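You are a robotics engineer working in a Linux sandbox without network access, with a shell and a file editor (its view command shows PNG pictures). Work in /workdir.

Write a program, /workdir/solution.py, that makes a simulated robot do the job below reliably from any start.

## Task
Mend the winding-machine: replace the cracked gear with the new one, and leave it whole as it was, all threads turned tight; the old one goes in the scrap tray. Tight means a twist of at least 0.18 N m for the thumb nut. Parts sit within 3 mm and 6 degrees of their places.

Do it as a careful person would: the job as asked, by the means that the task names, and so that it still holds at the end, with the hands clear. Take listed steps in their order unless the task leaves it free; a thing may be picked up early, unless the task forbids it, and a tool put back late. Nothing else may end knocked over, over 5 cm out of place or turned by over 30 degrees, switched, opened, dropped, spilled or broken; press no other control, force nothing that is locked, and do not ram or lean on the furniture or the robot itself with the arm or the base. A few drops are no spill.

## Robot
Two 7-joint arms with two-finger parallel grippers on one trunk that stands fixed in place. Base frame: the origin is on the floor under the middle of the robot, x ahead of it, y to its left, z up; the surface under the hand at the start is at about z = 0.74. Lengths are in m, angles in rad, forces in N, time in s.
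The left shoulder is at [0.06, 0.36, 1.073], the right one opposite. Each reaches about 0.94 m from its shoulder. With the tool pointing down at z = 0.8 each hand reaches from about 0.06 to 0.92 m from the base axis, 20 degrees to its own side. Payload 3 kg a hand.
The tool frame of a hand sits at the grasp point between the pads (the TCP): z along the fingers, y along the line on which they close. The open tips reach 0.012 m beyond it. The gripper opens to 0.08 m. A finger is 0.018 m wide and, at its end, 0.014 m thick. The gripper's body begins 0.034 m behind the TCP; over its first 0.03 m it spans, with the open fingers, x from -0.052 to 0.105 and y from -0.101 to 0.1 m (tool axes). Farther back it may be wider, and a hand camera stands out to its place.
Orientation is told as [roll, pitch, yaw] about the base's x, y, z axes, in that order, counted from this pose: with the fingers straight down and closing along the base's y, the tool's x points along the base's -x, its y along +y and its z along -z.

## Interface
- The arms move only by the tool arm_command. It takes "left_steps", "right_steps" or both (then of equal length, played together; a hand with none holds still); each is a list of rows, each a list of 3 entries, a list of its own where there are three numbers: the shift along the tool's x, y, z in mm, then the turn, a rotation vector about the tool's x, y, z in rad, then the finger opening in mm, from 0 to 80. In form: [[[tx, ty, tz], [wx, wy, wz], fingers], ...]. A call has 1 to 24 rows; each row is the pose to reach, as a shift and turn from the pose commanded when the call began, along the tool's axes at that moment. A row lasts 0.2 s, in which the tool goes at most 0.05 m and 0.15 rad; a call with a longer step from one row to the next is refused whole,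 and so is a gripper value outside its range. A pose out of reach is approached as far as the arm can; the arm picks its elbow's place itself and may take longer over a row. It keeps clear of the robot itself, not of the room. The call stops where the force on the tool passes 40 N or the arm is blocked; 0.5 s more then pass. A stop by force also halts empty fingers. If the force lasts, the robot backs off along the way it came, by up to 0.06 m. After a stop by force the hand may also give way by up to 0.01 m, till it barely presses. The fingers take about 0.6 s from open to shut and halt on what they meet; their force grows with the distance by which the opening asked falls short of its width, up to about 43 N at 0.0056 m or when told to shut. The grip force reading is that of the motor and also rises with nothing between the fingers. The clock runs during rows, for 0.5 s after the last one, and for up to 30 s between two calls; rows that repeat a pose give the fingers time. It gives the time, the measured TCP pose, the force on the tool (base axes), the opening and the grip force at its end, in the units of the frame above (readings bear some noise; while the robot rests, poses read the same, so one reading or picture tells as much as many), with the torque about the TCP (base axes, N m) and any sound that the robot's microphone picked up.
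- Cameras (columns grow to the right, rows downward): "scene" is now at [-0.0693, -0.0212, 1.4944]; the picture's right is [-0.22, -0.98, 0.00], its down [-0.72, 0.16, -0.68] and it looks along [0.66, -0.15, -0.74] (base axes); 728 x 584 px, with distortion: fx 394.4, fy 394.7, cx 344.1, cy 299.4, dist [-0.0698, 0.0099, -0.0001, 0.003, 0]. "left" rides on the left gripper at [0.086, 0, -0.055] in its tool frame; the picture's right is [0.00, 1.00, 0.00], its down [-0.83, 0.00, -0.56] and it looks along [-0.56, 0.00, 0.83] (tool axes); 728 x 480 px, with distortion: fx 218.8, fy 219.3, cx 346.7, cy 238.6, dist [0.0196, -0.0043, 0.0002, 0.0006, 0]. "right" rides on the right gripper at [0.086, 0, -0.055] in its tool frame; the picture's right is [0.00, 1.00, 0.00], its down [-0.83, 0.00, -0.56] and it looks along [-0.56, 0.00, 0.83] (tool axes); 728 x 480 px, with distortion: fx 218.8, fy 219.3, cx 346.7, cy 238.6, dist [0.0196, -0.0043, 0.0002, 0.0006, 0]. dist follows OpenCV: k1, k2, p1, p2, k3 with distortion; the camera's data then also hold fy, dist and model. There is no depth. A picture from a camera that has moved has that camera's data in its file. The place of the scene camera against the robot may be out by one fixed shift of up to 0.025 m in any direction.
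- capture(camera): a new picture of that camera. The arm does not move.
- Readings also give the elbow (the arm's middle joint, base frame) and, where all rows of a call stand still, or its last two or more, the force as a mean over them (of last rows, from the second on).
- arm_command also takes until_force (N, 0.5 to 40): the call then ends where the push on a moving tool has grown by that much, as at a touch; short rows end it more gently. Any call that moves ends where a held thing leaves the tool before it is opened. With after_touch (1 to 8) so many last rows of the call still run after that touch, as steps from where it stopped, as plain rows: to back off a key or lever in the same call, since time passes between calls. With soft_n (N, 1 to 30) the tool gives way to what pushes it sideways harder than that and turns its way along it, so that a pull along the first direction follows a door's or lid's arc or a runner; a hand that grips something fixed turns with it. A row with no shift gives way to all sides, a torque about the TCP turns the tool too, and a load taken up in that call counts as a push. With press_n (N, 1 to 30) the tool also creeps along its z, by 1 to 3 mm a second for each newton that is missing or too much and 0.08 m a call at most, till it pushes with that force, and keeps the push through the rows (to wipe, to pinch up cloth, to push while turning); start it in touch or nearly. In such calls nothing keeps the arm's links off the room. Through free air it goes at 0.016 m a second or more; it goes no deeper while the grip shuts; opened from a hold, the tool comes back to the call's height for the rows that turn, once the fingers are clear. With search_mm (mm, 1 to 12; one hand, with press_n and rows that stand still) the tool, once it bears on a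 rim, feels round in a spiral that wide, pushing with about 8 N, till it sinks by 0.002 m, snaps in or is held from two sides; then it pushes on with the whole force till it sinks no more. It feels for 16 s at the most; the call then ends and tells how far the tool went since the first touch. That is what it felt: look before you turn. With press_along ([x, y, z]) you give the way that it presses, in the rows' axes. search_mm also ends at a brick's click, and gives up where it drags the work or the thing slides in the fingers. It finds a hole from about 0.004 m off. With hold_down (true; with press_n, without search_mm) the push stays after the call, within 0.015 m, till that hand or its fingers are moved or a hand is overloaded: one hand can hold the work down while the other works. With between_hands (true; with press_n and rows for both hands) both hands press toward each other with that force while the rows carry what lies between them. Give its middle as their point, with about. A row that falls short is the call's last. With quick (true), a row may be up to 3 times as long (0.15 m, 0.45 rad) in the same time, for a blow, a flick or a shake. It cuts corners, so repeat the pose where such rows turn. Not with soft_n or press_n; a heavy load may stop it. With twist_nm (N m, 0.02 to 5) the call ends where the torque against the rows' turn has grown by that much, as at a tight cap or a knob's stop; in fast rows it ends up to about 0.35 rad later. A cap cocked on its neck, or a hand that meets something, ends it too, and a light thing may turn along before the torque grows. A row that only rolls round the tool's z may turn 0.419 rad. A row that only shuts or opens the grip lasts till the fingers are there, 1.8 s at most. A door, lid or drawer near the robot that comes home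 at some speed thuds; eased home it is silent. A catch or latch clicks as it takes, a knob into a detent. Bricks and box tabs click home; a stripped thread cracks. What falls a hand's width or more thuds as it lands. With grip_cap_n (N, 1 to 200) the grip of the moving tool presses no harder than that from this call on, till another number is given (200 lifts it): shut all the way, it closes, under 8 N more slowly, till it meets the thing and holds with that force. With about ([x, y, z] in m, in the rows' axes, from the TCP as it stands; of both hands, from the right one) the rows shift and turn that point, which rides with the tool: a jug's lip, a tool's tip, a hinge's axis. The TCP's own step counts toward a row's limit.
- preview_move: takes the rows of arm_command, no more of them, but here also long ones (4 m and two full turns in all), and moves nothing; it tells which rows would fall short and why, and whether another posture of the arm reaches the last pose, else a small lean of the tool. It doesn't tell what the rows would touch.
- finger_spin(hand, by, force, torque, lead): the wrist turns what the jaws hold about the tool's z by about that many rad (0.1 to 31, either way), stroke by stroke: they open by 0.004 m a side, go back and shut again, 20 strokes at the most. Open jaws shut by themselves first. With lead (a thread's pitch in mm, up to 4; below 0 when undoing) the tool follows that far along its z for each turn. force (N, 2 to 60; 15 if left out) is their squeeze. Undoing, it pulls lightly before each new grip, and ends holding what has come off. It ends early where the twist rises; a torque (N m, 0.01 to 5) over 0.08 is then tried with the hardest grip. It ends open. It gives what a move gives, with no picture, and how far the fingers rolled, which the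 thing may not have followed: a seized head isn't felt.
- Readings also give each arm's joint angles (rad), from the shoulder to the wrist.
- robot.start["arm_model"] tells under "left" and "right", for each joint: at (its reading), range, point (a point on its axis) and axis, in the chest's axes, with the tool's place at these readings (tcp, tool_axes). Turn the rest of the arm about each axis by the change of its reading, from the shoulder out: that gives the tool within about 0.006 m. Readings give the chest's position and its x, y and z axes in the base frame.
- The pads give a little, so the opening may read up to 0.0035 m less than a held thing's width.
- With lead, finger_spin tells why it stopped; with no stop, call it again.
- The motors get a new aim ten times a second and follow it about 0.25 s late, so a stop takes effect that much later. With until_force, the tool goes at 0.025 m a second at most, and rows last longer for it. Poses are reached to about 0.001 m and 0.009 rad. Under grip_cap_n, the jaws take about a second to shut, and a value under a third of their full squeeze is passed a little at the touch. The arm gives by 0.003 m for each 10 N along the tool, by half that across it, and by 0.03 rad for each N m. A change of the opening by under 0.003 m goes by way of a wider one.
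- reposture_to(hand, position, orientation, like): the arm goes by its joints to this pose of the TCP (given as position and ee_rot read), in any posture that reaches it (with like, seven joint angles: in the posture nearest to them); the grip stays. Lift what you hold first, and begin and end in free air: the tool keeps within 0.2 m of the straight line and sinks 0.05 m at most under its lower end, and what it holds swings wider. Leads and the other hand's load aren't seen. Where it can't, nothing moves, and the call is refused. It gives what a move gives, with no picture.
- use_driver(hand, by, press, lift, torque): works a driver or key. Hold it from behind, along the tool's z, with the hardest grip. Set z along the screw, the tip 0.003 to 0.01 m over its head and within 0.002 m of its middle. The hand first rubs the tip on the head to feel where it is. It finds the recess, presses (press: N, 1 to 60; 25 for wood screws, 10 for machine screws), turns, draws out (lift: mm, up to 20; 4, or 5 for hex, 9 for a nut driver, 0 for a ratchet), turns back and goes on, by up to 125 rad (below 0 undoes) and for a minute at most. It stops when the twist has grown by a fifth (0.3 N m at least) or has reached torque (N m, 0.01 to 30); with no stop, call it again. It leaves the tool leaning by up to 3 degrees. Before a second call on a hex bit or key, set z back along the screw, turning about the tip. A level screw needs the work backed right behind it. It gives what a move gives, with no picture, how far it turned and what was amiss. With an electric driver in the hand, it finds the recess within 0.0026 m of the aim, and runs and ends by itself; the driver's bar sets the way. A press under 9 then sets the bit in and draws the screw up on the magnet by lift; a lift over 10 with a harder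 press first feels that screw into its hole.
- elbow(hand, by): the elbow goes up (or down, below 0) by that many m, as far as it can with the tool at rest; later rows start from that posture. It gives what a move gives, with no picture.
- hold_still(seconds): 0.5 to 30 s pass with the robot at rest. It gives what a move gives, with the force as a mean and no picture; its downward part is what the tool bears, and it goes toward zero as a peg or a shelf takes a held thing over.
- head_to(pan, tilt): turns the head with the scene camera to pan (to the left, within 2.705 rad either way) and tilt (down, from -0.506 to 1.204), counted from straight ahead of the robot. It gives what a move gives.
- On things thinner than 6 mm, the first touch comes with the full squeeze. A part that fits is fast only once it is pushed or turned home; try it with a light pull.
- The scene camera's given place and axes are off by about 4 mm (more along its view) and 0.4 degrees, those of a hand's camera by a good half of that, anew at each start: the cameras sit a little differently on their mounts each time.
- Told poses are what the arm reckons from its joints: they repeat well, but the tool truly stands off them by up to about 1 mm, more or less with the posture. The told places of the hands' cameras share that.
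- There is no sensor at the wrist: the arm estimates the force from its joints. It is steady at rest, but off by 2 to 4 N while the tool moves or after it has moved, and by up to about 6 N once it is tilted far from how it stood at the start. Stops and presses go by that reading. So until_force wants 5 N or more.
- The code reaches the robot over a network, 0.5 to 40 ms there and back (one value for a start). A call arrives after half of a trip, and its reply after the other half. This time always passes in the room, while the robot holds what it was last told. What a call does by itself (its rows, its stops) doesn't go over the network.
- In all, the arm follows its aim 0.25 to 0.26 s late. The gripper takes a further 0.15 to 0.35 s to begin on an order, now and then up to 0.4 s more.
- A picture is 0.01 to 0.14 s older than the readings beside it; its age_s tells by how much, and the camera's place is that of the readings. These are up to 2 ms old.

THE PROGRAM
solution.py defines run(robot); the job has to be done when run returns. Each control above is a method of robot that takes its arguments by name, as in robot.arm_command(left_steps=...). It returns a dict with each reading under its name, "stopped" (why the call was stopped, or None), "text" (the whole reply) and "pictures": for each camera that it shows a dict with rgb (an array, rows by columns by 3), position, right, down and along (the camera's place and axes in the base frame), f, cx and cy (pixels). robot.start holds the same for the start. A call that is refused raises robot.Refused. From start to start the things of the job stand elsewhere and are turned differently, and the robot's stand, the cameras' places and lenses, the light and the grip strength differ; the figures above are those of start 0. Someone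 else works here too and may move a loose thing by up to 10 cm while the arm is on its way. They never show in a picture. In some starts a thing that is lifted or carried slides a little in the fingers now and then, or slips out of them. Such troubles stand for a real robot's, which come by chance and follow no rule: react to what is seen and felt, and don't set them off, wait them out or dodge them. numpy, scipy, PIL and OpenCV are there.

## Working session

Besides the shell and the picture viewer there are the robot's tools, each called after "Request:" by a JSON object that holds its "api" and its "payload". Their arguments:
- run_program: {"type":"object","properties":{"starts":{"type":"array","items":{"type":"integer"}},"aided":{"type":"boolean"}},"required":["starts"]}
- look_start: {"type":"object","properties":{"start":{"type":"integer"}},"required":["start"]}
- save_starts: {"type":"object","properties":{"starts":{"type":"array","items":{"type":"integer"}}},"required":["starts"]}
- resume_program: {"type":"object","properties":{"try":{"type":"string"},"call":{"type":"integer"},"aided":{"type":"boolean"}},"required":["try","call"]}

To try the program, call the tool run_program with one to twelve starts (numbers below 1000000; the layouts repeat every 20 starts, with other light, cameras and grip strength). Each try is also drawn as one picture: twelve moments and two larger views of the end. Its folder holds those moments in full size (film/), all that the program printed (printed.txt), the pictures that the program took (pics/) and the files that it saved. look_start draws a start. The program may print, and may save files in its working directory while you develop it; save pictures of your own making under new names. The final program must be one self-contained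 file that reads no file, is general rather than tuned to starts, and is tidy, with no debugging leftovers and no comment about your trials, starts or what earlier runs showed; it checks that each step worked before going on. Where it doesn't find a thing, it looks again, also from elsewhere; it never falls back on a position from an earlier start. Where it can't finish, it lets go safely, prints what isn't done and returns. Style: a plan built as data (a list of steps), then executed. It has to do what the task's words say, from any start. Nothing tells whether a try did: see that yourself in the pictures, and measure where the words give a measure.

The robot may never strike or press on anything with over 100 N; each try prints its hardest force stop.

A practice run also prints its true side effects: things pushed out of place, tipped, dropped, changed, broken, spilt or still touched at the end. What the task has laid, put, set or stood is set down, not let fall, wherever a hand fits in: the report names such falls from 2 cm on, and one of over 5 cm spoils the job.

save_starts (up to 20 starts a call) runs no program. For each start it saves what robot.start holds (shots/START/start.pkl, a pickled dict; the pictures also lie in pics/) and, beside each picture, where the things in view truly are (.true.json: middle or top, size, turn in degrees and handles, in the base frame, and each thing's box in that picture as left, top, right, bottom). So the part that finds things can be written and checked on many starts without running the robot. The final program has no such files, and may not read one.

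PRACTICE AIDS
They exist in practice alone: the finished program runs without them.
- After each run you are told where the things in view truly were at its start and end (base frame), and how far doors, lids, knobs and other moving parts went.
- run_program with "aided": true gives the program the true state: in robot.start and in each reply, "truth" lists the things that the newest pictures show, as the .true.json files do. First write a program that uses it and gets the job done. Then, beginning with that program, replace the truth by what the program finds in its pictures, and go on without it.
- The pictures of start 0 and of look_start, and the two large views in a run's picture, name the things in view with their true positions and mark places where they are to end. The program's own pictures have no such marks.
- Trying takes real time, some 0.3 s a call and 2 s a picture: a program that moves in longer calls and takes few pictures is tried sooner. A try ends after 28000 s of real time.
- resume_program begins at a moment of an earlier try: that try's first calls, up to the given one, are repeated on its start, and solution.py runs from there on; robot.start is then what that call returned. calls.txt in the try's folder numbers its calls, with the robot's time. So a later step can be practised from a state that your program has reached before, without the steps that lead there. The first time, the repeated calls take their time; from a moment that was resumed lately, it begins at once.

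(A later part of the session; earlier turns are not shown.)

```bash
cd /workdir && ls . src dev && wc -l src/* && cat src/a_head.py src/b_parts.py
```

```text
.:
build.sh
dev
log.txt
pics
runs
shots
solution.py
src
start0
v

dev:
ba.py
base.py
cal_cam.pkl
cal_told.pkl
colours.py
e1.py
e2.py
e3.py
e4.py
e5.py
e6.py
e7.py
e8.py
ed.py
events.py
log.py
mont.py
nutphase.py
old
shapes0.py
sum.sh
t1.py
t10.py
t11.py
t12.py
t13.py
t14.py
t15.py
t2.py
t3.py
t4.py
t5.py
t6.py
t7.py
t8.py
t9.py
v2.py
v3.py
v4.py
vt.py
x1.py
x2.py

src:
a_head.py
b_parts.py
c_vision.py
d_hand.py
e_bench.py
f_job.py
   97 src/a_head.py
  178 src/b_parts.py
  309 src/c_vision.py
  191 src/d_hand.py
  263 src/e_bench.py
  252 src/f_job.py
 1290 total
"""Mend the cone winder: strip it down to the cracked gear, swap that gear, build it up again.

PLAN, at the end of this file, lists the steps. Each step looks at what it is about to handle,
does its work, and checks the outcome; a step that went wrong is tried again from what is seen.

Frames are 4x4 matrices in the robot's base frame, all with z up in their usual attitude.
A part's frame lies on its axis at its foot. The winder's lies under the middle of its plate,
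y along the bridge. A hand's lies at the TCP, y along the closing line, x away from its camera.
"""
import copy
from dataclasses import dataclass
from functools import cached_property, lru_cache

import cv2
import numpy as np
from scipy.ndimage import uniform_filter
from scipy.spatial import ConvexHull, cKDTree
from scipy.spatial.transform import Rotation

MM = 0.001
DEG = np.pi / 180
TURN = 2 * np.pi


class Setback(Exception):
    """Something did not go as expected; the step may be tried again."""


# ---------------------------------------------------------------- geometry

inverse = np.linalg.inv
norm = np.linalg.norm


def pose(x=0.0, y=0.0, z=0.0, yaw=0.0, pitch=0.0, roll=0.0):
    result = np.eye(4)
    result[:3, :3] = Rotation.from_euler("xyz", [roll, pitch, yaw]).as_matrix()
    result[:3, 3] = x, y, z
    return result


def placed(frame, points):
    return np.asarray(points, float) @ frame[:3, :3].T + frame[:3, 3]


def nudged(frame, shift=(0, 0, 0), turn=(0, 0, 0)):
    """The frame shifted along the base's axes and turned about them at its own origin."""
    result = frame.copy()
    result[:3, :3] = Rotation.from_rotvec(turn).as_matrix() @ frame[:3, :3]
    result[:3, 3] += shift
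    return result


def raised(frame, height):
    return nudged(frame, (0, 0, height))


def turned(frame, yaw):
    return nudged(frame, turn=(0, 0, yaw))


def all_round(frame, step):
    """The frame turned about its own z by each multiple of the step."""
    return [frame @ pose(yaw=k * step) for k in range(round(TURN / step))]


def levelled(frame):
    return pose(*frame[:3, 3], yaw_of(frame))


def gap(start, end):
    """Shift and turn, in the base's axes, that take one frame to the other."""
    turn = Rotation.from_matrix(end[:3, :3] @ start[:3, :3].T).as_rotvec()
    return end[:3, 3] - start[:3, 3], turn


def apart(a, b):
    """Level distance between two frames."""
    return norm(a[:2, 3] - b[:2, 3])


def above(a, b):
    return a[2, 3] - b[2, 3]


def yaw_of(frame):
    return np.arctan2(-frame[0, 1], frame[1, 1])


def tilt_of(frame):
    return np.arccos(np.clip(frame[2, 2], -1, 1))


def wrapped(angle, period=TURN):
    return (angle + period / 2) % period - period / 2


# ---------------------------------------------------------------- the things of the job
# A shape is a list of convex pieces, each given by its corners. Sizes here are written in mm.

def lathe(*profile, sides=24, x=0.0, y=0.0, phase=0.0):
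    """A turned piece from (radius, height) pairs."""
    angles = phase + np.arange(sides) * TURN / sides
    return np.array([(x + r * np.cos(a), y + r * np.sin(a), z) for r, z in profile for a in angles]) * MM


def block(x, y, z, rounding=0.0):
    low, high = np.array([x, y, z], float).T
    arc = np.linspace(0, TURN / 4, 4 if rounding else 1)
    ball = np.array([(np.cos(a) * np.cos(b), np.sin(a) * np.cos(b), np.sin(b)) for a in arc for b in arc])
    corner = (high - low) / 2 + (ball - 1) * rounding
    sides = [(i, j, k) for i in (-1, 1) for j in (-1, 1) for k in (-1, 1)]
    return np.concatenate([(low + high) / 2 + corner * side for side in sides]) * MM


def toothed(count, root, flank, heights):
    """A wheel; flank holds the (radius, half width) pairs of one tooth."""
    tooth = np.array([(r, side * half, z) for r, half in flank for side in (-1, 1) for z in heights]) * MM
    disc = lathe(*[(root, z) for z in heights], sides=2 * count)
    return [disc] + [placed(pose(yaw=k * TURN / count), tooth) for k in range(count)]


def filled(shape, spacing=3 * MM):
    """Points all through a shape."""
    points = list(shape)
    for piece in shape:
        axes = [np.linspace(a, b, 2 + int((b - a) / spacing)) for a, b in zip(piece.min(0), piece.max(0))]
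        spots = np.stack(np.meshgrid(*axes), -1).reshape(-1, 3)
        faces = ConvexHull(piece).equations
        points.append(spots[(spots @ faces[:, :3].T + faces[:, 3]).max(1) < 0.5 * MM])
    return np.concatenate(points)


def across(width, x=0.0, y=0.0, z=0.0, step=15 * DEG, roll=0.0):
    """Ways to pinch a thing at a point: its width there, and frames with y along the closing line."""
    return [(width * MM, frame) for frame in all_round(pose(x * MM, y * MM, z * MM, roll=roll), step)]


MAT, PURPLE, GREEN, RED, ORANGE, LIGHT, DARK = range(7)
NOT_MAT = (PURPLE, GREEN, RED, ORANGE, LIGHT, DARK)
BRIGHTER, DARKER, UNLIKE = "brighter", "darker", "unlike"
ANY = 15 * DEG  # between the directions that are tried where any would do
HEX_PROBES = (0, 5, -5, 10, -10, 15, -15, 20, -20, 25, -25, 30)


@dataclass
class Mark:
    """An outline that can be matched in a picture."""
    shape: list
    look: object       # its colours, or how it differs from what is around it
    behind: list = ()  # a shape of the same thing that may cover it
    side: int = 0      # 1 if it shows only from over the thing's top, -1 only from under its foot


@dataclass(eq=False)
class Kind:
    """What a thing looks like, and how it is held and seated."""
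    solid: list
    colours: tuple
    marks: list
    fallen: list = ()       # marks that serve however it lies
    pinches: list = ()      # where it can be picked up however it lies
    sure: float = 0.6       # share of its outlines that must fit for it to count as seen
    period: float = 0.0     # turn after which its outline looks the same; 0 if it is round
    grip: float = 0.0       # height of the TCP over its foot
    width: float = 0.0      # between the pads
    opening: float = 0.0    # of the fingers as they come and go
    grip_turn: float = ANY  # between two directions from which it can be held
    seat_turn: float = ANY  # between two directions in which it fits its seat
    entry: float = 0.0      # height over its seat at which it is free of the winder
    push: float = 7.0       # N that seat it or draw it off
    proud: float = 5 * MM   # height over its seat beyond which that push has not brought it in
    probes: tuple = (0, 0)  # turns, in degrees, at which it is offered to its seat
    taper: float = 0.0      # length along its axis in which its width shrinks by one
    squeeze: float = 200.0  # N that the grip may press with
    lean: float = 0.0       # pitch in which it comes to rest

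    @cached_property
    def points(self):
        return filled(self.solid)

    @cached_property
    def height(self):
        return self.points[:, 2].max()

    def resting(self, x=0.0, y=0.0, z=0.0, yaw=0.0):
        """Its frame as it stands on a level surface."""
        sunk = placed(pose(pitch=self.lean), self.points)[:, 2].min()
        return pose(x, y, z - min(sunk, 0), yaw, self.lean)


AXLE_Y, PINION_Y, STUD_Y = 30.0, -42.6, 100.0
THREAD_PITCH, THREAD_LENGTH = 1 * MM, 6 * MM
PLATE_TOP, PLATE_LENGTH = 16 * MM, 250 * MM
# Turns of the pinion for one of the gear, and how pinion and crank stand when the gear's yaw is 0.
RATIO, PINION_PHASE, CRANK_PHASE = -3, 15 * DEG, -30 * DEG

PLATE = [block((-65.2, 65.2), (-125.3, 125.3), (2.3, 16.2), rounding=4.8)]
PINS = [lathe((3, 16), (3, 62), y=AXLE_Y)] + [lathe((7, 16), (7, 32), (3, 52), y=y) for y in (-STUD_Y, STUD_Y)]
WINDER = Kind(PLATE + PINS, (PURPLE,), [Mark(PLATE, (PURPLE,))], sure=0.7, period=180 * DEG)

TRAY_BODY = [np.concatenate([lathe((10, 1), (12, 19), x=x, y=y) for x in (-68.3, 68.3) for y in (-63, 63)])]
TRAY_WALLS = ([block(x, (-75, 75), (0, 20)) for x in ((-80, -75), (75, 80))]
              + [block((-80, 80), y, (0, 20)) for y in ((-75, -70), (70, 75))])
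TRAY = Kind(TRAY_WALLS + [block((-78, 78), (-73, 73), (2, 4))], (LIGHT, DARK),
            [Mark(TRAY_BODY, (LIGHT, DARK)), Mark(TRAY_BODY, UNLIKE)], sure=0.62, period=180 * DEG)
TRAY_FLOOR = 4 * MM

HEX_TOP = lathe((8.1, 35), sides=6)
HUB = [lathe((9.6, 0), (9.6, 24)), lathe((8.1, 24), (8.1, 35), sides=6)]
HUB_BORE = Mark([lathe((3.3, 35))], DARKER)
PINION_TEETH = toothed(12, 14.5, [(13.5, 2.0), (17.5, 1.9), (20.6, 0.7)], (0.5, 8.4))
PINION = Kind([lathe((20.6, 0), (20.6, 9))] + HUB, (LIGHT,), [Mark(PINION_TEETH + HUB, (LIGHT, DARK))],
              sure=0.45, period=30 * DEG)


def gear_kind(colour, sure):
    flank = [(49, 2.7), (53.5, 1.95), (56.3, 0.65)]
    marks = [Mark(toothed(36, 50.15, flank, (1, 9.1)), (colour, DARK)),
             Mark(toothed(36, 50.15, flank, (9.1,)), BRIGHTER, side=1)]
    return Kind([lathe((56.3, 0), (56.3, 9))] + HUB, (colour,), marks, fallen=marks, pinches=across(15, z=33),
                sure=sure, period=10 * DEG, grip=38 * MM, width=14 * MM, opening=36 * MM, grip_turn=60 * DEG,
                seat_turn=60 * DEG, entry=44 * MM, probes=(0, 2.5, -2.5, 5))


NEW_GEAR, CRACKED_GEAR = gear_kind(LIGHT, sure=0.45), gear_kind(ORANGE, sure=0.4)


def bridge_face(z, side):
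    face = [block((-116.1, 116.1), (-18.1, 18.1), (z, z))]
    holes = [lathe((r, z), x=x) for r, x in ((10.1, AXLE_Y), (10.1, PINION_Y), (3.6, STUD_Y), (3.6, -STUD_Y))]
    ends = Mark(face, (LIGHT,), [block((-106, 106), (-20, 20), (z, z))], side)
    return [Mark(face, (LIGHT,), side=side), ends, Mark(holes, UNLIKE, side=side)]


BRIDGE_BODY = [block((-116, 116), (-18, 18), (0, 8))]
BRIDGE_PINCHES = [across(width, x, y, 4, 180 * DEG, roll * DEG)
                  for x in (0, -70, 70) for width, y, roll in ((36, 0, 0), (8, -14, 90), (8, 14, 90))]
BRIDGE = Kind(BRIDGE_BODY, (LIGHT,), bridge_face(7.9, 1),
              fallen=[Mark(BRIDGE_BODY, (LIGHT, DARK)), bridge_face(7.9, 1)[2], bridge_face(0.1, -1)[2]],
              pinches=sum(BRIDGE_PINCHES, []), period=TURN, grip=13.5 * MM, width=36 * MM, opening=50 * MM,
              grip_turn=180 * DEG, seat_turn=TURN, entry=30 * MM)

NUT_KNOB, NUT_COLLAR = [lathe((12.9, 5.4), (13.2, 14.5), (11.9, 16))], [lathe((5.6, 0), (5.6, 5.4))]
NUT_MARKS = [Mark(NUT_KNOB, DARKER), Mark([lathe((5.55, 16.2))], BRIGHTER, side=1),
             Mark([lathe((3.1, 16.1))], DARKER, side=1)]
NUT = Kind(NUT_KNOB + NUT_COLLAR, (DARK, LIGHT, ORANGE), NUT_MARKS,
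           fallen=NUT_MARKS + [Mark(NUT_COLLAR, (ORANGE,), NUT_KNOB), Mark(NUT_COLLAR, (ORANGE,), side=-1),
                               Mark([lathe((3.1, 0))], DARKER, side=-1)],
           pinches=across(25.2, z=10.5), grip=15 * MM, width=25.2 * MM, opening=36 * MM, entry=12 * MM,
           proud=9 * MM, squeeze=38.0)

CRANK_ARM = block((-42.3, 0), (-7.3, 7.3), (2.9, 12), rounding=1.5)
CRANK_HANDLE = [lathe((6.8, 12.4), (8, 15.4), (8, 36.6), (7.2, 38.6), (4.8, 40.3), x=-34.6)]
CRANK_BODY = [lathe((14.2, 0), (14.2, 11)), CRANK_ARM]
CRANK = Kind(CRANK_BODY + CRANK_HANDLE, (DARK, LIGHT, ORANGE),
             [Mark(CRANK_HANDLE, UNLIKE), Mark([lathe((14.2, 9.8)), CRANK_ARM], DARKER, CRANK_HANDLE),
              Mark([lathe((8.3, 11.1), sides=6, phase=90 * DEG)], UNLIKE, CRANK_HANDLE)],
             fallen=[Mark(CRANK_HANDLE, UNLIKE), Mark(CRANK_HANDLE, (ORANGE,)), Mark(CRANK_BODY, DARKER, CRANK_HANDLE)],
             pinches=across(28, z=5.5, step=180 * DEG) + across(16, x=-34.6, z=28), period=TURN, grip=13.5 * MM,
             width=28 * MM, opening=44 * MM, grip_turn=180 * DEG, seat_turn=TURN, entry=20 * MM, probes=HEX_PROBES,
             lean=-4 * DEG)

CAP_BODY = [lathe((8.9, 0.1), (8.85, 11.6), (8.5, 12.3))]
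CAP_MARKS = [Mark(CAP_BODY, (RED,)), Mark([lathe((3, 0))], DARKER, side=-1)]
CAP = Kind(CAP_BODY, (RED,), CAP_MARKS, fallen=CAP_MARKS, pinches=across(17.2, z=6), sure=0.55,
           grip=14.5 * MM, width=17.2 * MM, opening=36 * MM, entry=8 * MM, push=16.0, proud=4 * MM)

CONE_BODY = [lathe((21.9, 0), (21.9, 13.6)), lathe((17.8, 10), (13.6, 76), (13, 79.5), (11.7, 81.2))]
CONE_MARKS = [Mark(CONE_BODY, (GREEN,))]
CONE = Kind(CONE_BODY, (GREEN,), CONE_MARKS, fallen=CONE_MARKS, pinches=across(30, z=57) + across(33, z=32),
            sure=0.55, grip=57 * MM, width=30 * MM, opening=50 * MM, seat_turn=60 * DEG, entry=11 * MM,
            probes=HEX_PROBES, taper=7.7)
```

```bash
cd /workdir && cat src/c_vision.py
```

```text
# ---------------------------------------------------------------- seeing

# Typical log(red / green) and log(blue / green) of each hue; grey is split by brightness.
HUES = np.array([(MAT, -0.43, 0.01), (PURPLE, 0.24, 0.24), (GREEN, -0.27, -0.45), (RED, 0.62, 0.05),
                 (ORANGE, 0.28, -0.33), (LIGHT, 0.04, 0.02)], np.float32)
# How far a guess may be out, in shift and in turn.
STANDING = (5 * MM, 5 * MM, 0.15 * MM, 0.001, 0.001, 0.1)
ADRIFT = (5 * MM, 5 * MM, 5 * MM, 0.3, 0.3, 0.3)
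VOXEL = 3 * MM


def sample(image, pixels, border=cv2.BORDER_CONSTANT):
    """The image's values at a table of pixel positions."""
    table = np.clip(pixels, -99, 9999).astype(np.float32)
    return cv2.remap(image, table, None, cv2.INTER_LINEAR, borderMode=border)


def camera_frame(picture):
    frame = pose(*picture["position"])
    axes = np.array([picture["right"], picture["down"], picture["along"]], float).T
    frame[:3, :3] = Rotation.from_matrix(axes).as_matrix()
    return frame


class View:
    """A picture, the frame of its camera, and a colour label for each pixel."""

    def __init__(self, picture, camera):
        self.camera = camera
        self.focal = np.array([picture["f"], picture.get("fy", picture["f"])])
        self.middle = np.array([picture["cx"], picture["cy"]]) - 0.5
        self.dist = np.asarray(picture.get("dist", np.zeros(5)), float)
        self.rgb = cv2.GaussianBlur(np.asarray(picture["rgb"], np.float32), (0, 0), 0.7)
        self.visible = np.ones(self.rgb.shape[:2], np.float32)
        self.labels = self.label_colours()
        self.masks = {}

    def label_colours(self):
        logs = np.log(self.rgb + 4)
        chroma = logs[..., [0, 2]] - logs[..., [1]]
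        brightness = self.rgb.mean(2)
        mat = (chroma[..., 0] < -0.28) & (abs(chroma[..., 1]) < 0.2)
        level = brightness.mean()
        if mat.sum() > 2000:
            chroma -= (np.median(chroma[mat][::9], 0) - HUES[0, 1:]) * (0.5, 1)
            level = np.median(brightness[mat][::9])
        nearest = np.argmax(chroma @ HUES[:, 1:].T - (HUES[:, 1:] ** 2).sum(1) / 2, 2)
        labels = HUES[:, 0].astype(np.uint8)[nearest]
        labels[(labels == LIGHT) & (brightness < 0.72 * level)] = DARK
        return labels

    def mask(self, colours):
        if colours not in self.masks:
            self.masks[colours] = np.isin(np.arange(DARK + 1), colours).astype(np.float32)[self.labels]
        return self.masks[colours]

    def within(self, frame):
        """The same picture for points that are given in another frame."""
        view = copy.copy(self)
        view.camera = inverse(frame) @ self.camera
        return view

    def pixels(self, points):
        """Where points appear; those behind the camera or far off its axis land far outside."""
        local = placed(inverse(self.camera), points)
        flat = local[..., :2] / np.maximum(local[..., 2:], 4 * MM)
        x, y = np.clip(flat[..., 0], -2.2, 2.2), np.clip(flat[..., 1], -2.2, 2.2)
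        k1, k2, p1, p2, k3 = self.dist
        r2 = np.minimum(x * x + y * y, 4.8)
        radial = 1 + r2 * (k1 + r2 * (k2 + r2 * k3))
        skew = np.stack([2 * p1 * x * y + p2 * (r2 + 2 * x * x), p1 * (r2 + 2 * y * y) + 2 * p2 * x * y], -1)
        return (flat * radial[..., None] + skew) * self.focal + self.middle

    def without(self, shape, frame):
        """The same picture, leaving out of all matching the pixels that this shape covers."""
        view = copy.copy(self)
        view.visible = self.visible.copy()
        for piece in shape:
            corners = np.clip(self.pixels(placed(frame, piece)), -20000, 20000)
            hull = cv2.convexHull(np.round(corners).astype(np.int32))
            cv2.fillConvexPoly(view.visible, hull, 0)
            cv2.polylines(view.visible, [hull], True, 0, 3)
        return view

    def shows(self, pixels):
        return sample(self.visible, pixels[None])[0] > 0.99

    def outline(self, shape, frame):
        """Points along the visible silhouette of a shape, and their outward normals in the picture."""
        corners = placed(frame, np.concatenate(shape))
        local = placed(inverse(self.camera), corners)
        depth = np.maximum(local[:, 2:], 4 * MM)
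        flat = local[:, :2] / depth * self.focal
        rims, samples, first = [], [], 0
        for owner, piece in enumerate(shape):
            a = first + cv2.convexHull(flat[first:first + len(piece)].astype(np.float32), returnPoints=False)[:, 0]
            b = np.roll(a, -1)
            first += len(piece)
            length = norm(flat[b] - flat[a], axis=1) + 1e-9
            outward = (flat[b] - flat[a])[:, ::-1] * (1, -1) / length[:, None]
            rims.append((outward, (outward * flat[a]).sum(1)))
            ends = np.cumsum(length)
            count = int(np.clip(ends[-1] / 2, 4, 500))
            along = (np.arange(count) + 0.5) * ends[-1] / count
            edge = np.searchsorted(ends, along)
            back = ((ends[edge] - along) / length[edge])[:, None]
            a, b = a[edge], b[edge]
            share = back / depth[a] / (back / depth[a] + (1 - back) / depth[b])
            samples.append((corners[a] * share + corners[b] * (1 - share), flat[a] * back + flat[b] * (1 - back),
                            outward[edge], np.full(count, owner)))
        points, pixels, normals, owners = map(np.concatenate, zip(*samples))
        at = self.pixels(points)
        free = self.shows(at - 2 * normals) & self.shows(at + 2 * normals)
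        for owner, (outward, offset) in enumerate(rims):
            free &= (owners == owner) | (((pixels + normals) @ outward.T - offset).max(1) > 0)
        return points[free], normals[free]

    def edges(self, pixels, normals, look, reach):
        """How far along each normal a rim with this look lies, and whether there is one."""
        steps = np.arange(-reach - 2.5, reach + 2.6, 0.5)
        line = pixels[:, None] + steps[:, None] * normals[:, None]
        colour = sample(self.rgb, line, cv2.BORDER_REPLICATE)
        contrast = colour[:, :-8] - colour[:, 8:]
        contrast /= norm(contrast, axis=2, keepdims=True) + 1e-6
        slope = ((colour[:, 2:-6] - colour[:, 6:-2]) * contrast).sum(2)
        before, peak, after, steps = slope[:, :-2], slope[:, 1:-1], slope[:, 2:], steps[5:-5]
        merit = np.minimum(peak, 40) * (peak >= np.maximum(before, after)) * (peak > 6)
        merit *= 1 - 0.5 * abs(steps) / reach
        if look in (BRIGHTER, DARKER):
            merit *= (contrast[:, 1:-1].sum(2) > 0) == (look == BRIGHTER)
        elif look != UNLIKE:
            inside = sample(self.mask(look), line)
            gate = inside[:, :-10] * (1 - inside[:, 10:])
            merit *= gate * (gate > 0.4)
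        best = np.arange(len(line)), np.argmax(merit, 1)
        fine = (after - before)[best] / np.maximum(4 * (2 * peak - before - after)[best], 1e-3)
        return steps[best[1]] + np.clip(fine, -0.25, 0.25), merit[best] > 0

    def misfit(self, mark, frame, reach):
        """Outline points, how far a shift moves each across the outline, their misses, and which were found."""
        points, eye = np.zeros((0, 3)), placed(inverse(frame), self.camera[:3, 3])
        if not mark.side or mark.side * eye[2] > 0.25 * norm(eye):
            points, normals = (self.without(mark.behind, frame) if mark.behind else self).outline(mark.shape, frame)
        if not len(points):
            return points, points, np.zeros(0), np.zeros(0, bool)
        at = self.pixels(points)
        moved = self.pixels(points[:, None] + np.eye(3) * 1e-5) - at[:, None]
        return (points, (moved * normals[:, None]).sum(2) / 1e-5) + self.edges(at, normals, mark.look, reach)


def coverage(views, colours, points):
    """For each row of points, the share of the visible ones that show one of the colours."""
    hits, seen = 0.0, 1e-3
    for view in views:
        pixels = view.pixels(points)
        hits = hits + sample(view.mask(colours) * view.visible, pixels).sum(1)
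        seen = seen + sample(view.visible, pixels).sum(1)
    return hits / np.maximum(seen, points.shape[1] / 3)


def grid(frame, size, step):
    """A table of spots over a rectangle around the frame."""
    x, y = (np.arange(-side / 2, side / 2, step) for side in size)
    return placed(frame, np.stack(np.meshgrid(x, y, [0]), -1)[:, :, 0])


def largest_patch(views, colours, height):
    """Frame (y along its length) and size of the rectangle around the largest patch of these colours on a level."""
    spots = grid(pose(0.58, 0, height), (0.8, 1.7), 5 * MM)
    pixels = [view.pixels(spots) for view in views]
    seen = sum(sample(view.visible, at) for view, at in zip(views, pixels))
    hits = sum(sample(view.visible * view.mask(colours), at) for view, at in zip(views, pixels))
    shown = cv2.morphologyEx((hits > 0.4 * seen + 0.1).astype(np.uint8), cv2.MORPH_OPEN, np.ones((3, 3)))
    patches = cv2.connectedComponents(cv2.dilate(shown, np.ones((15, 15))))[1][shown > 0]
    if not len(patches):
        return pose(z=height), [0, 0]
    inside = spots[shown > 0][patches == np.bincount(patches).argmax()]
    middle, size, angle = cv2.minAreaRect(inside[:, :2].astype(np.float32))
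    return pose(*middle, height, wrapped(angle + 90 * (size[0] > size[1]), 180) * DEG), sorted(size)


def robust_step(slope, miss, found, doubt, strayed, reach):
    """The change of parameters that explains the misses, heedless of stray ones, within the doubt."""
    stiffness, step = 1 / np.square(doubt), np.zeros(len(doubt))
    for scale in (reach, reach / 2, reach / 3, reach / 4, reach / 4):
        weighted = slope.T * (found / (1 + ((miss - slope @ step) / scale) ** 2))
        step = np.linalg.solve(weighted @ slope + np.diag(stiffness), weighted @ miss - stiffness * strayed)
    return step


@dataclass
class Match:
    frame: np.ndarray
    share: float   # of the visible outlines that lies on fitting edges
    weight: float  # of the evidence: each outline that fits adds to it, each other one takes away


def match(views, marks, guess, doubt=STANDING, reaches=(8, 5, 3, 2, 2)):
    """Move a thing's outlines from a guessed frame onto the edges in the pictures."""
    frame = guess
    for reach in reaches:
        rows = [[view.misfit(mark, frame, reach) for view in views] for mark in marks]
        points, slope, miss, found = map(np.concatenate, zip(*sum(rows, [])))
        slope = np.hstack([slope, np.cross(points - frame[:3, 3], slope)])
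        step = robust_step(slope, miss, found, doubt, np.concatenate(gap(guess, frame)), reach)
        frame = nudged(frame, step[:3], step[3:])
    ends = np.cumsum([sum(len(row[0]) for row in mark) for mark in rows])
    hits = np.split(found & (abs(miss - slope @ step) < 1.1), ends[:-1])
    shares = [mark.mean() for mark in hits if len(mark) >= 8]
    return Match(frame, sum(shares) / max(len(shares), 1), sum(shares) - 0.4 * len(shares))


def best(matches):
    return max(matches, key=lambda found: found.share)


def match_turned(views, kind, guess, doubt=STANDING):
    """Like match, for a thing that may be turned any way about its axis."""
    count = int(np.clip(kind.period / (15 * DEG), 3, 24)) if kind.period else 1
    turns = wrapped(np.arange(count) / count, 1) * kind.period
    rough = best(match(views, kind.marks, turned(guess, turn), doubt, (8, 4, 2)) for turn in turns)
    return match(views, kind.marks, rough.frame, doubt, (4, 2, 2))


def guesses(views, kind, spots, attitudes, count=4):
    """Frames, one of the attitudes on one of the spots, at which a patch of the thing's colours fits it."""
    compass = lathe((1, -0.1), (1, 0.1), sides=20) / MM
    scored = []
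    for attitude in attitudes:
        points = placed(attitude, kind.points)
        middle = points.mean(0)
        rim = points[np.argmax(points @ compass.T, 0)]
        rim = np.concatenate([rim, (rim + np.roll(rim, 1, 0)) / 2])
        outward = np.tile(compass * (1, 1, 0), (2, 1))
        inner = middle + 0.92 * (np.random.default_rng(0).permutation(points)[:120] - middle)
        outer = np.concatenate([rim + 4 * MM * outward, rim + 9 * MM * outward])
        near = spots[coverage(views, kind.colours, spots[:, None] + inner[:8]) > 0.45][:, None]
        if len(near):
            score = coverage(views, kind.colours, near + inner) - coverage(views, kind.colours, near + outer)
            scored += [(score[k], nudged(attitude, near[k, 0]), middle + near[k, 0]) for k in np.argsort(-score)[:60]]
    kept = []
    for score, frame, middle in sorted(scored, key=lambda entry: -entry[0]):
        if score > 0.25 and len(kept) < count and all(norm(middle - other) > 15 * MM for _, other in kept):
            kept.append((frame, middle))
    return [frame for frame, _ in kept]


def tumbled_guesses(kind, evidence, corner, rng, count=1500):
    """Frames in any attitude at which the thing fills a lump in a block of evidence; the best first."""
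    middle, reach = kind.points.mean(0), np.ptp(kind.points, axis=0) / 2 + 15 * MM
    shell = middle + rng.uniform(-1, 1, (4000, 3)) * reach
    shell = shell[abs(cKDTree(kind.points).query(shell)[0] - 7 * MM) < 2 * MM][:100]
    probes = np.concatenate([rng.permutation(kind.points)[:100], shell]) - middle

    def score(turns, places):
        cells = np.round((probes @ turns.transpose(0, 2, 1) + places[:, None] - corner) / VOXEL).astype(int)
        values = evidence.flat[np.ravel_multi_index(cells.T, evidence.shape, mode="clip")]
        return values[:100].mean(0) - 0.7 * values[100:].mean(0)

    odds = uniform_filter(evidence, 3).ravel().astype(float) ** 6 + 1e-12
    places = corner + VOXEL * np.stack(np.unravel_index(rng.choice(odds.size, count, p=odds / odds.sum()),
                                                        evidence.shape), 1)
    turns = Rotation.from_quat(rng.normal(size=(count, 4))).as_matrix()
    scores = score(turns, places)
    for scale in np.geomspace(1, 0.05, 200):
        new_turns = turns @ Rotation.from_rotvec(rng.normal(0, 0.6 * scale, (count, 3))).as_matrix()
        new_places = places + rng.normal(0, 10 * MM * scale, (count, 3))
        new_scores = score(new_turns, new_places)
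        better = new_scores > scores
        turns[better], places[better], scores[better] = new_turns[better], new_places[better], new_scores[better]
    kept = []
    for k in np.argsort(-scores):
        rivals = [j for j in kept if norm(places[j] - places[k]) < 20 * MM]
        if len(kept) < 40 and len(rivals) < 8:
            kept.append(k)
    return [nudged(pose(*places[k]), turn=Rotation.from_matrix(turns[k]).as_rotvec()) @ pose(*-middle) for k in kept]


def match_tumbled(views, kind, evidence, corner):
    """Like match, for a thing that may lie anywhere in a block of evidence, in any attitude."""
    def strongest(frames, reaches):
        return max((match(views, kind.fallen, frame, ADRIFT, reaches) for frame in frames), key=lambda m: m.weight)

    middle = pose(*kind.points.mean(0))
    rolls = [np.eye(4)] + [middle @ nudged(np.eye(4), turn=axis * angle * DEG) @ inverse(middle)
                           for axis in np.eye(3) for angle in (-90, -25, 25, 90, 180)]
    found = strongest(tumbled_guesses(kind, evidence, corner, np.random.default_rng(0)), (10, 6, 4, 2))
    for _ in range(3):
        found = strongest([found.frame @ roll for roll in rolls], (8, 5, 3, 2, 2))
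    return found


def hexagon_yaw(view, frame, yaws):
    """Of these yaws, the one at which the edges of a wheel's hexagon show best."""
    bore = match([view], [HUB_BORE], frame, reaches=(4, 3, 2))
    place = (bore.frame if bore.share > 0.7 else frame)[:3, 3]
    along = np.linspace(0.15, 0.85, 9)[:, None]
    scores = []
    for yaw in yaws:
        top = placed(pose(*place, yaw), HEX_TOP)
        front = top[np.argsort(norm(top - view.camera[:3, 3], axis=1))[:3]]
        starts = view.pixels(np.concatenate([top, front]))[:, None]
        runs = view.pixels(np.concatenate([np.roll(top, 1, 0), front - (0, 0, 10 * MM)]))[:, None] - starts
        across = runs[..., ::-1] * (1, -1) / norm(runs, axis=2, keepdims=True)
        sides = [sample(view.rgb, starts + runs * along + side * across) for side in (-0.8, 0.8)]
        scores.append(np.sqrt(norm((sides[0] - sides[1]).mean(1), axis=1) + 1).sum())
    return yaws[int(np.argmax(scores))]
```

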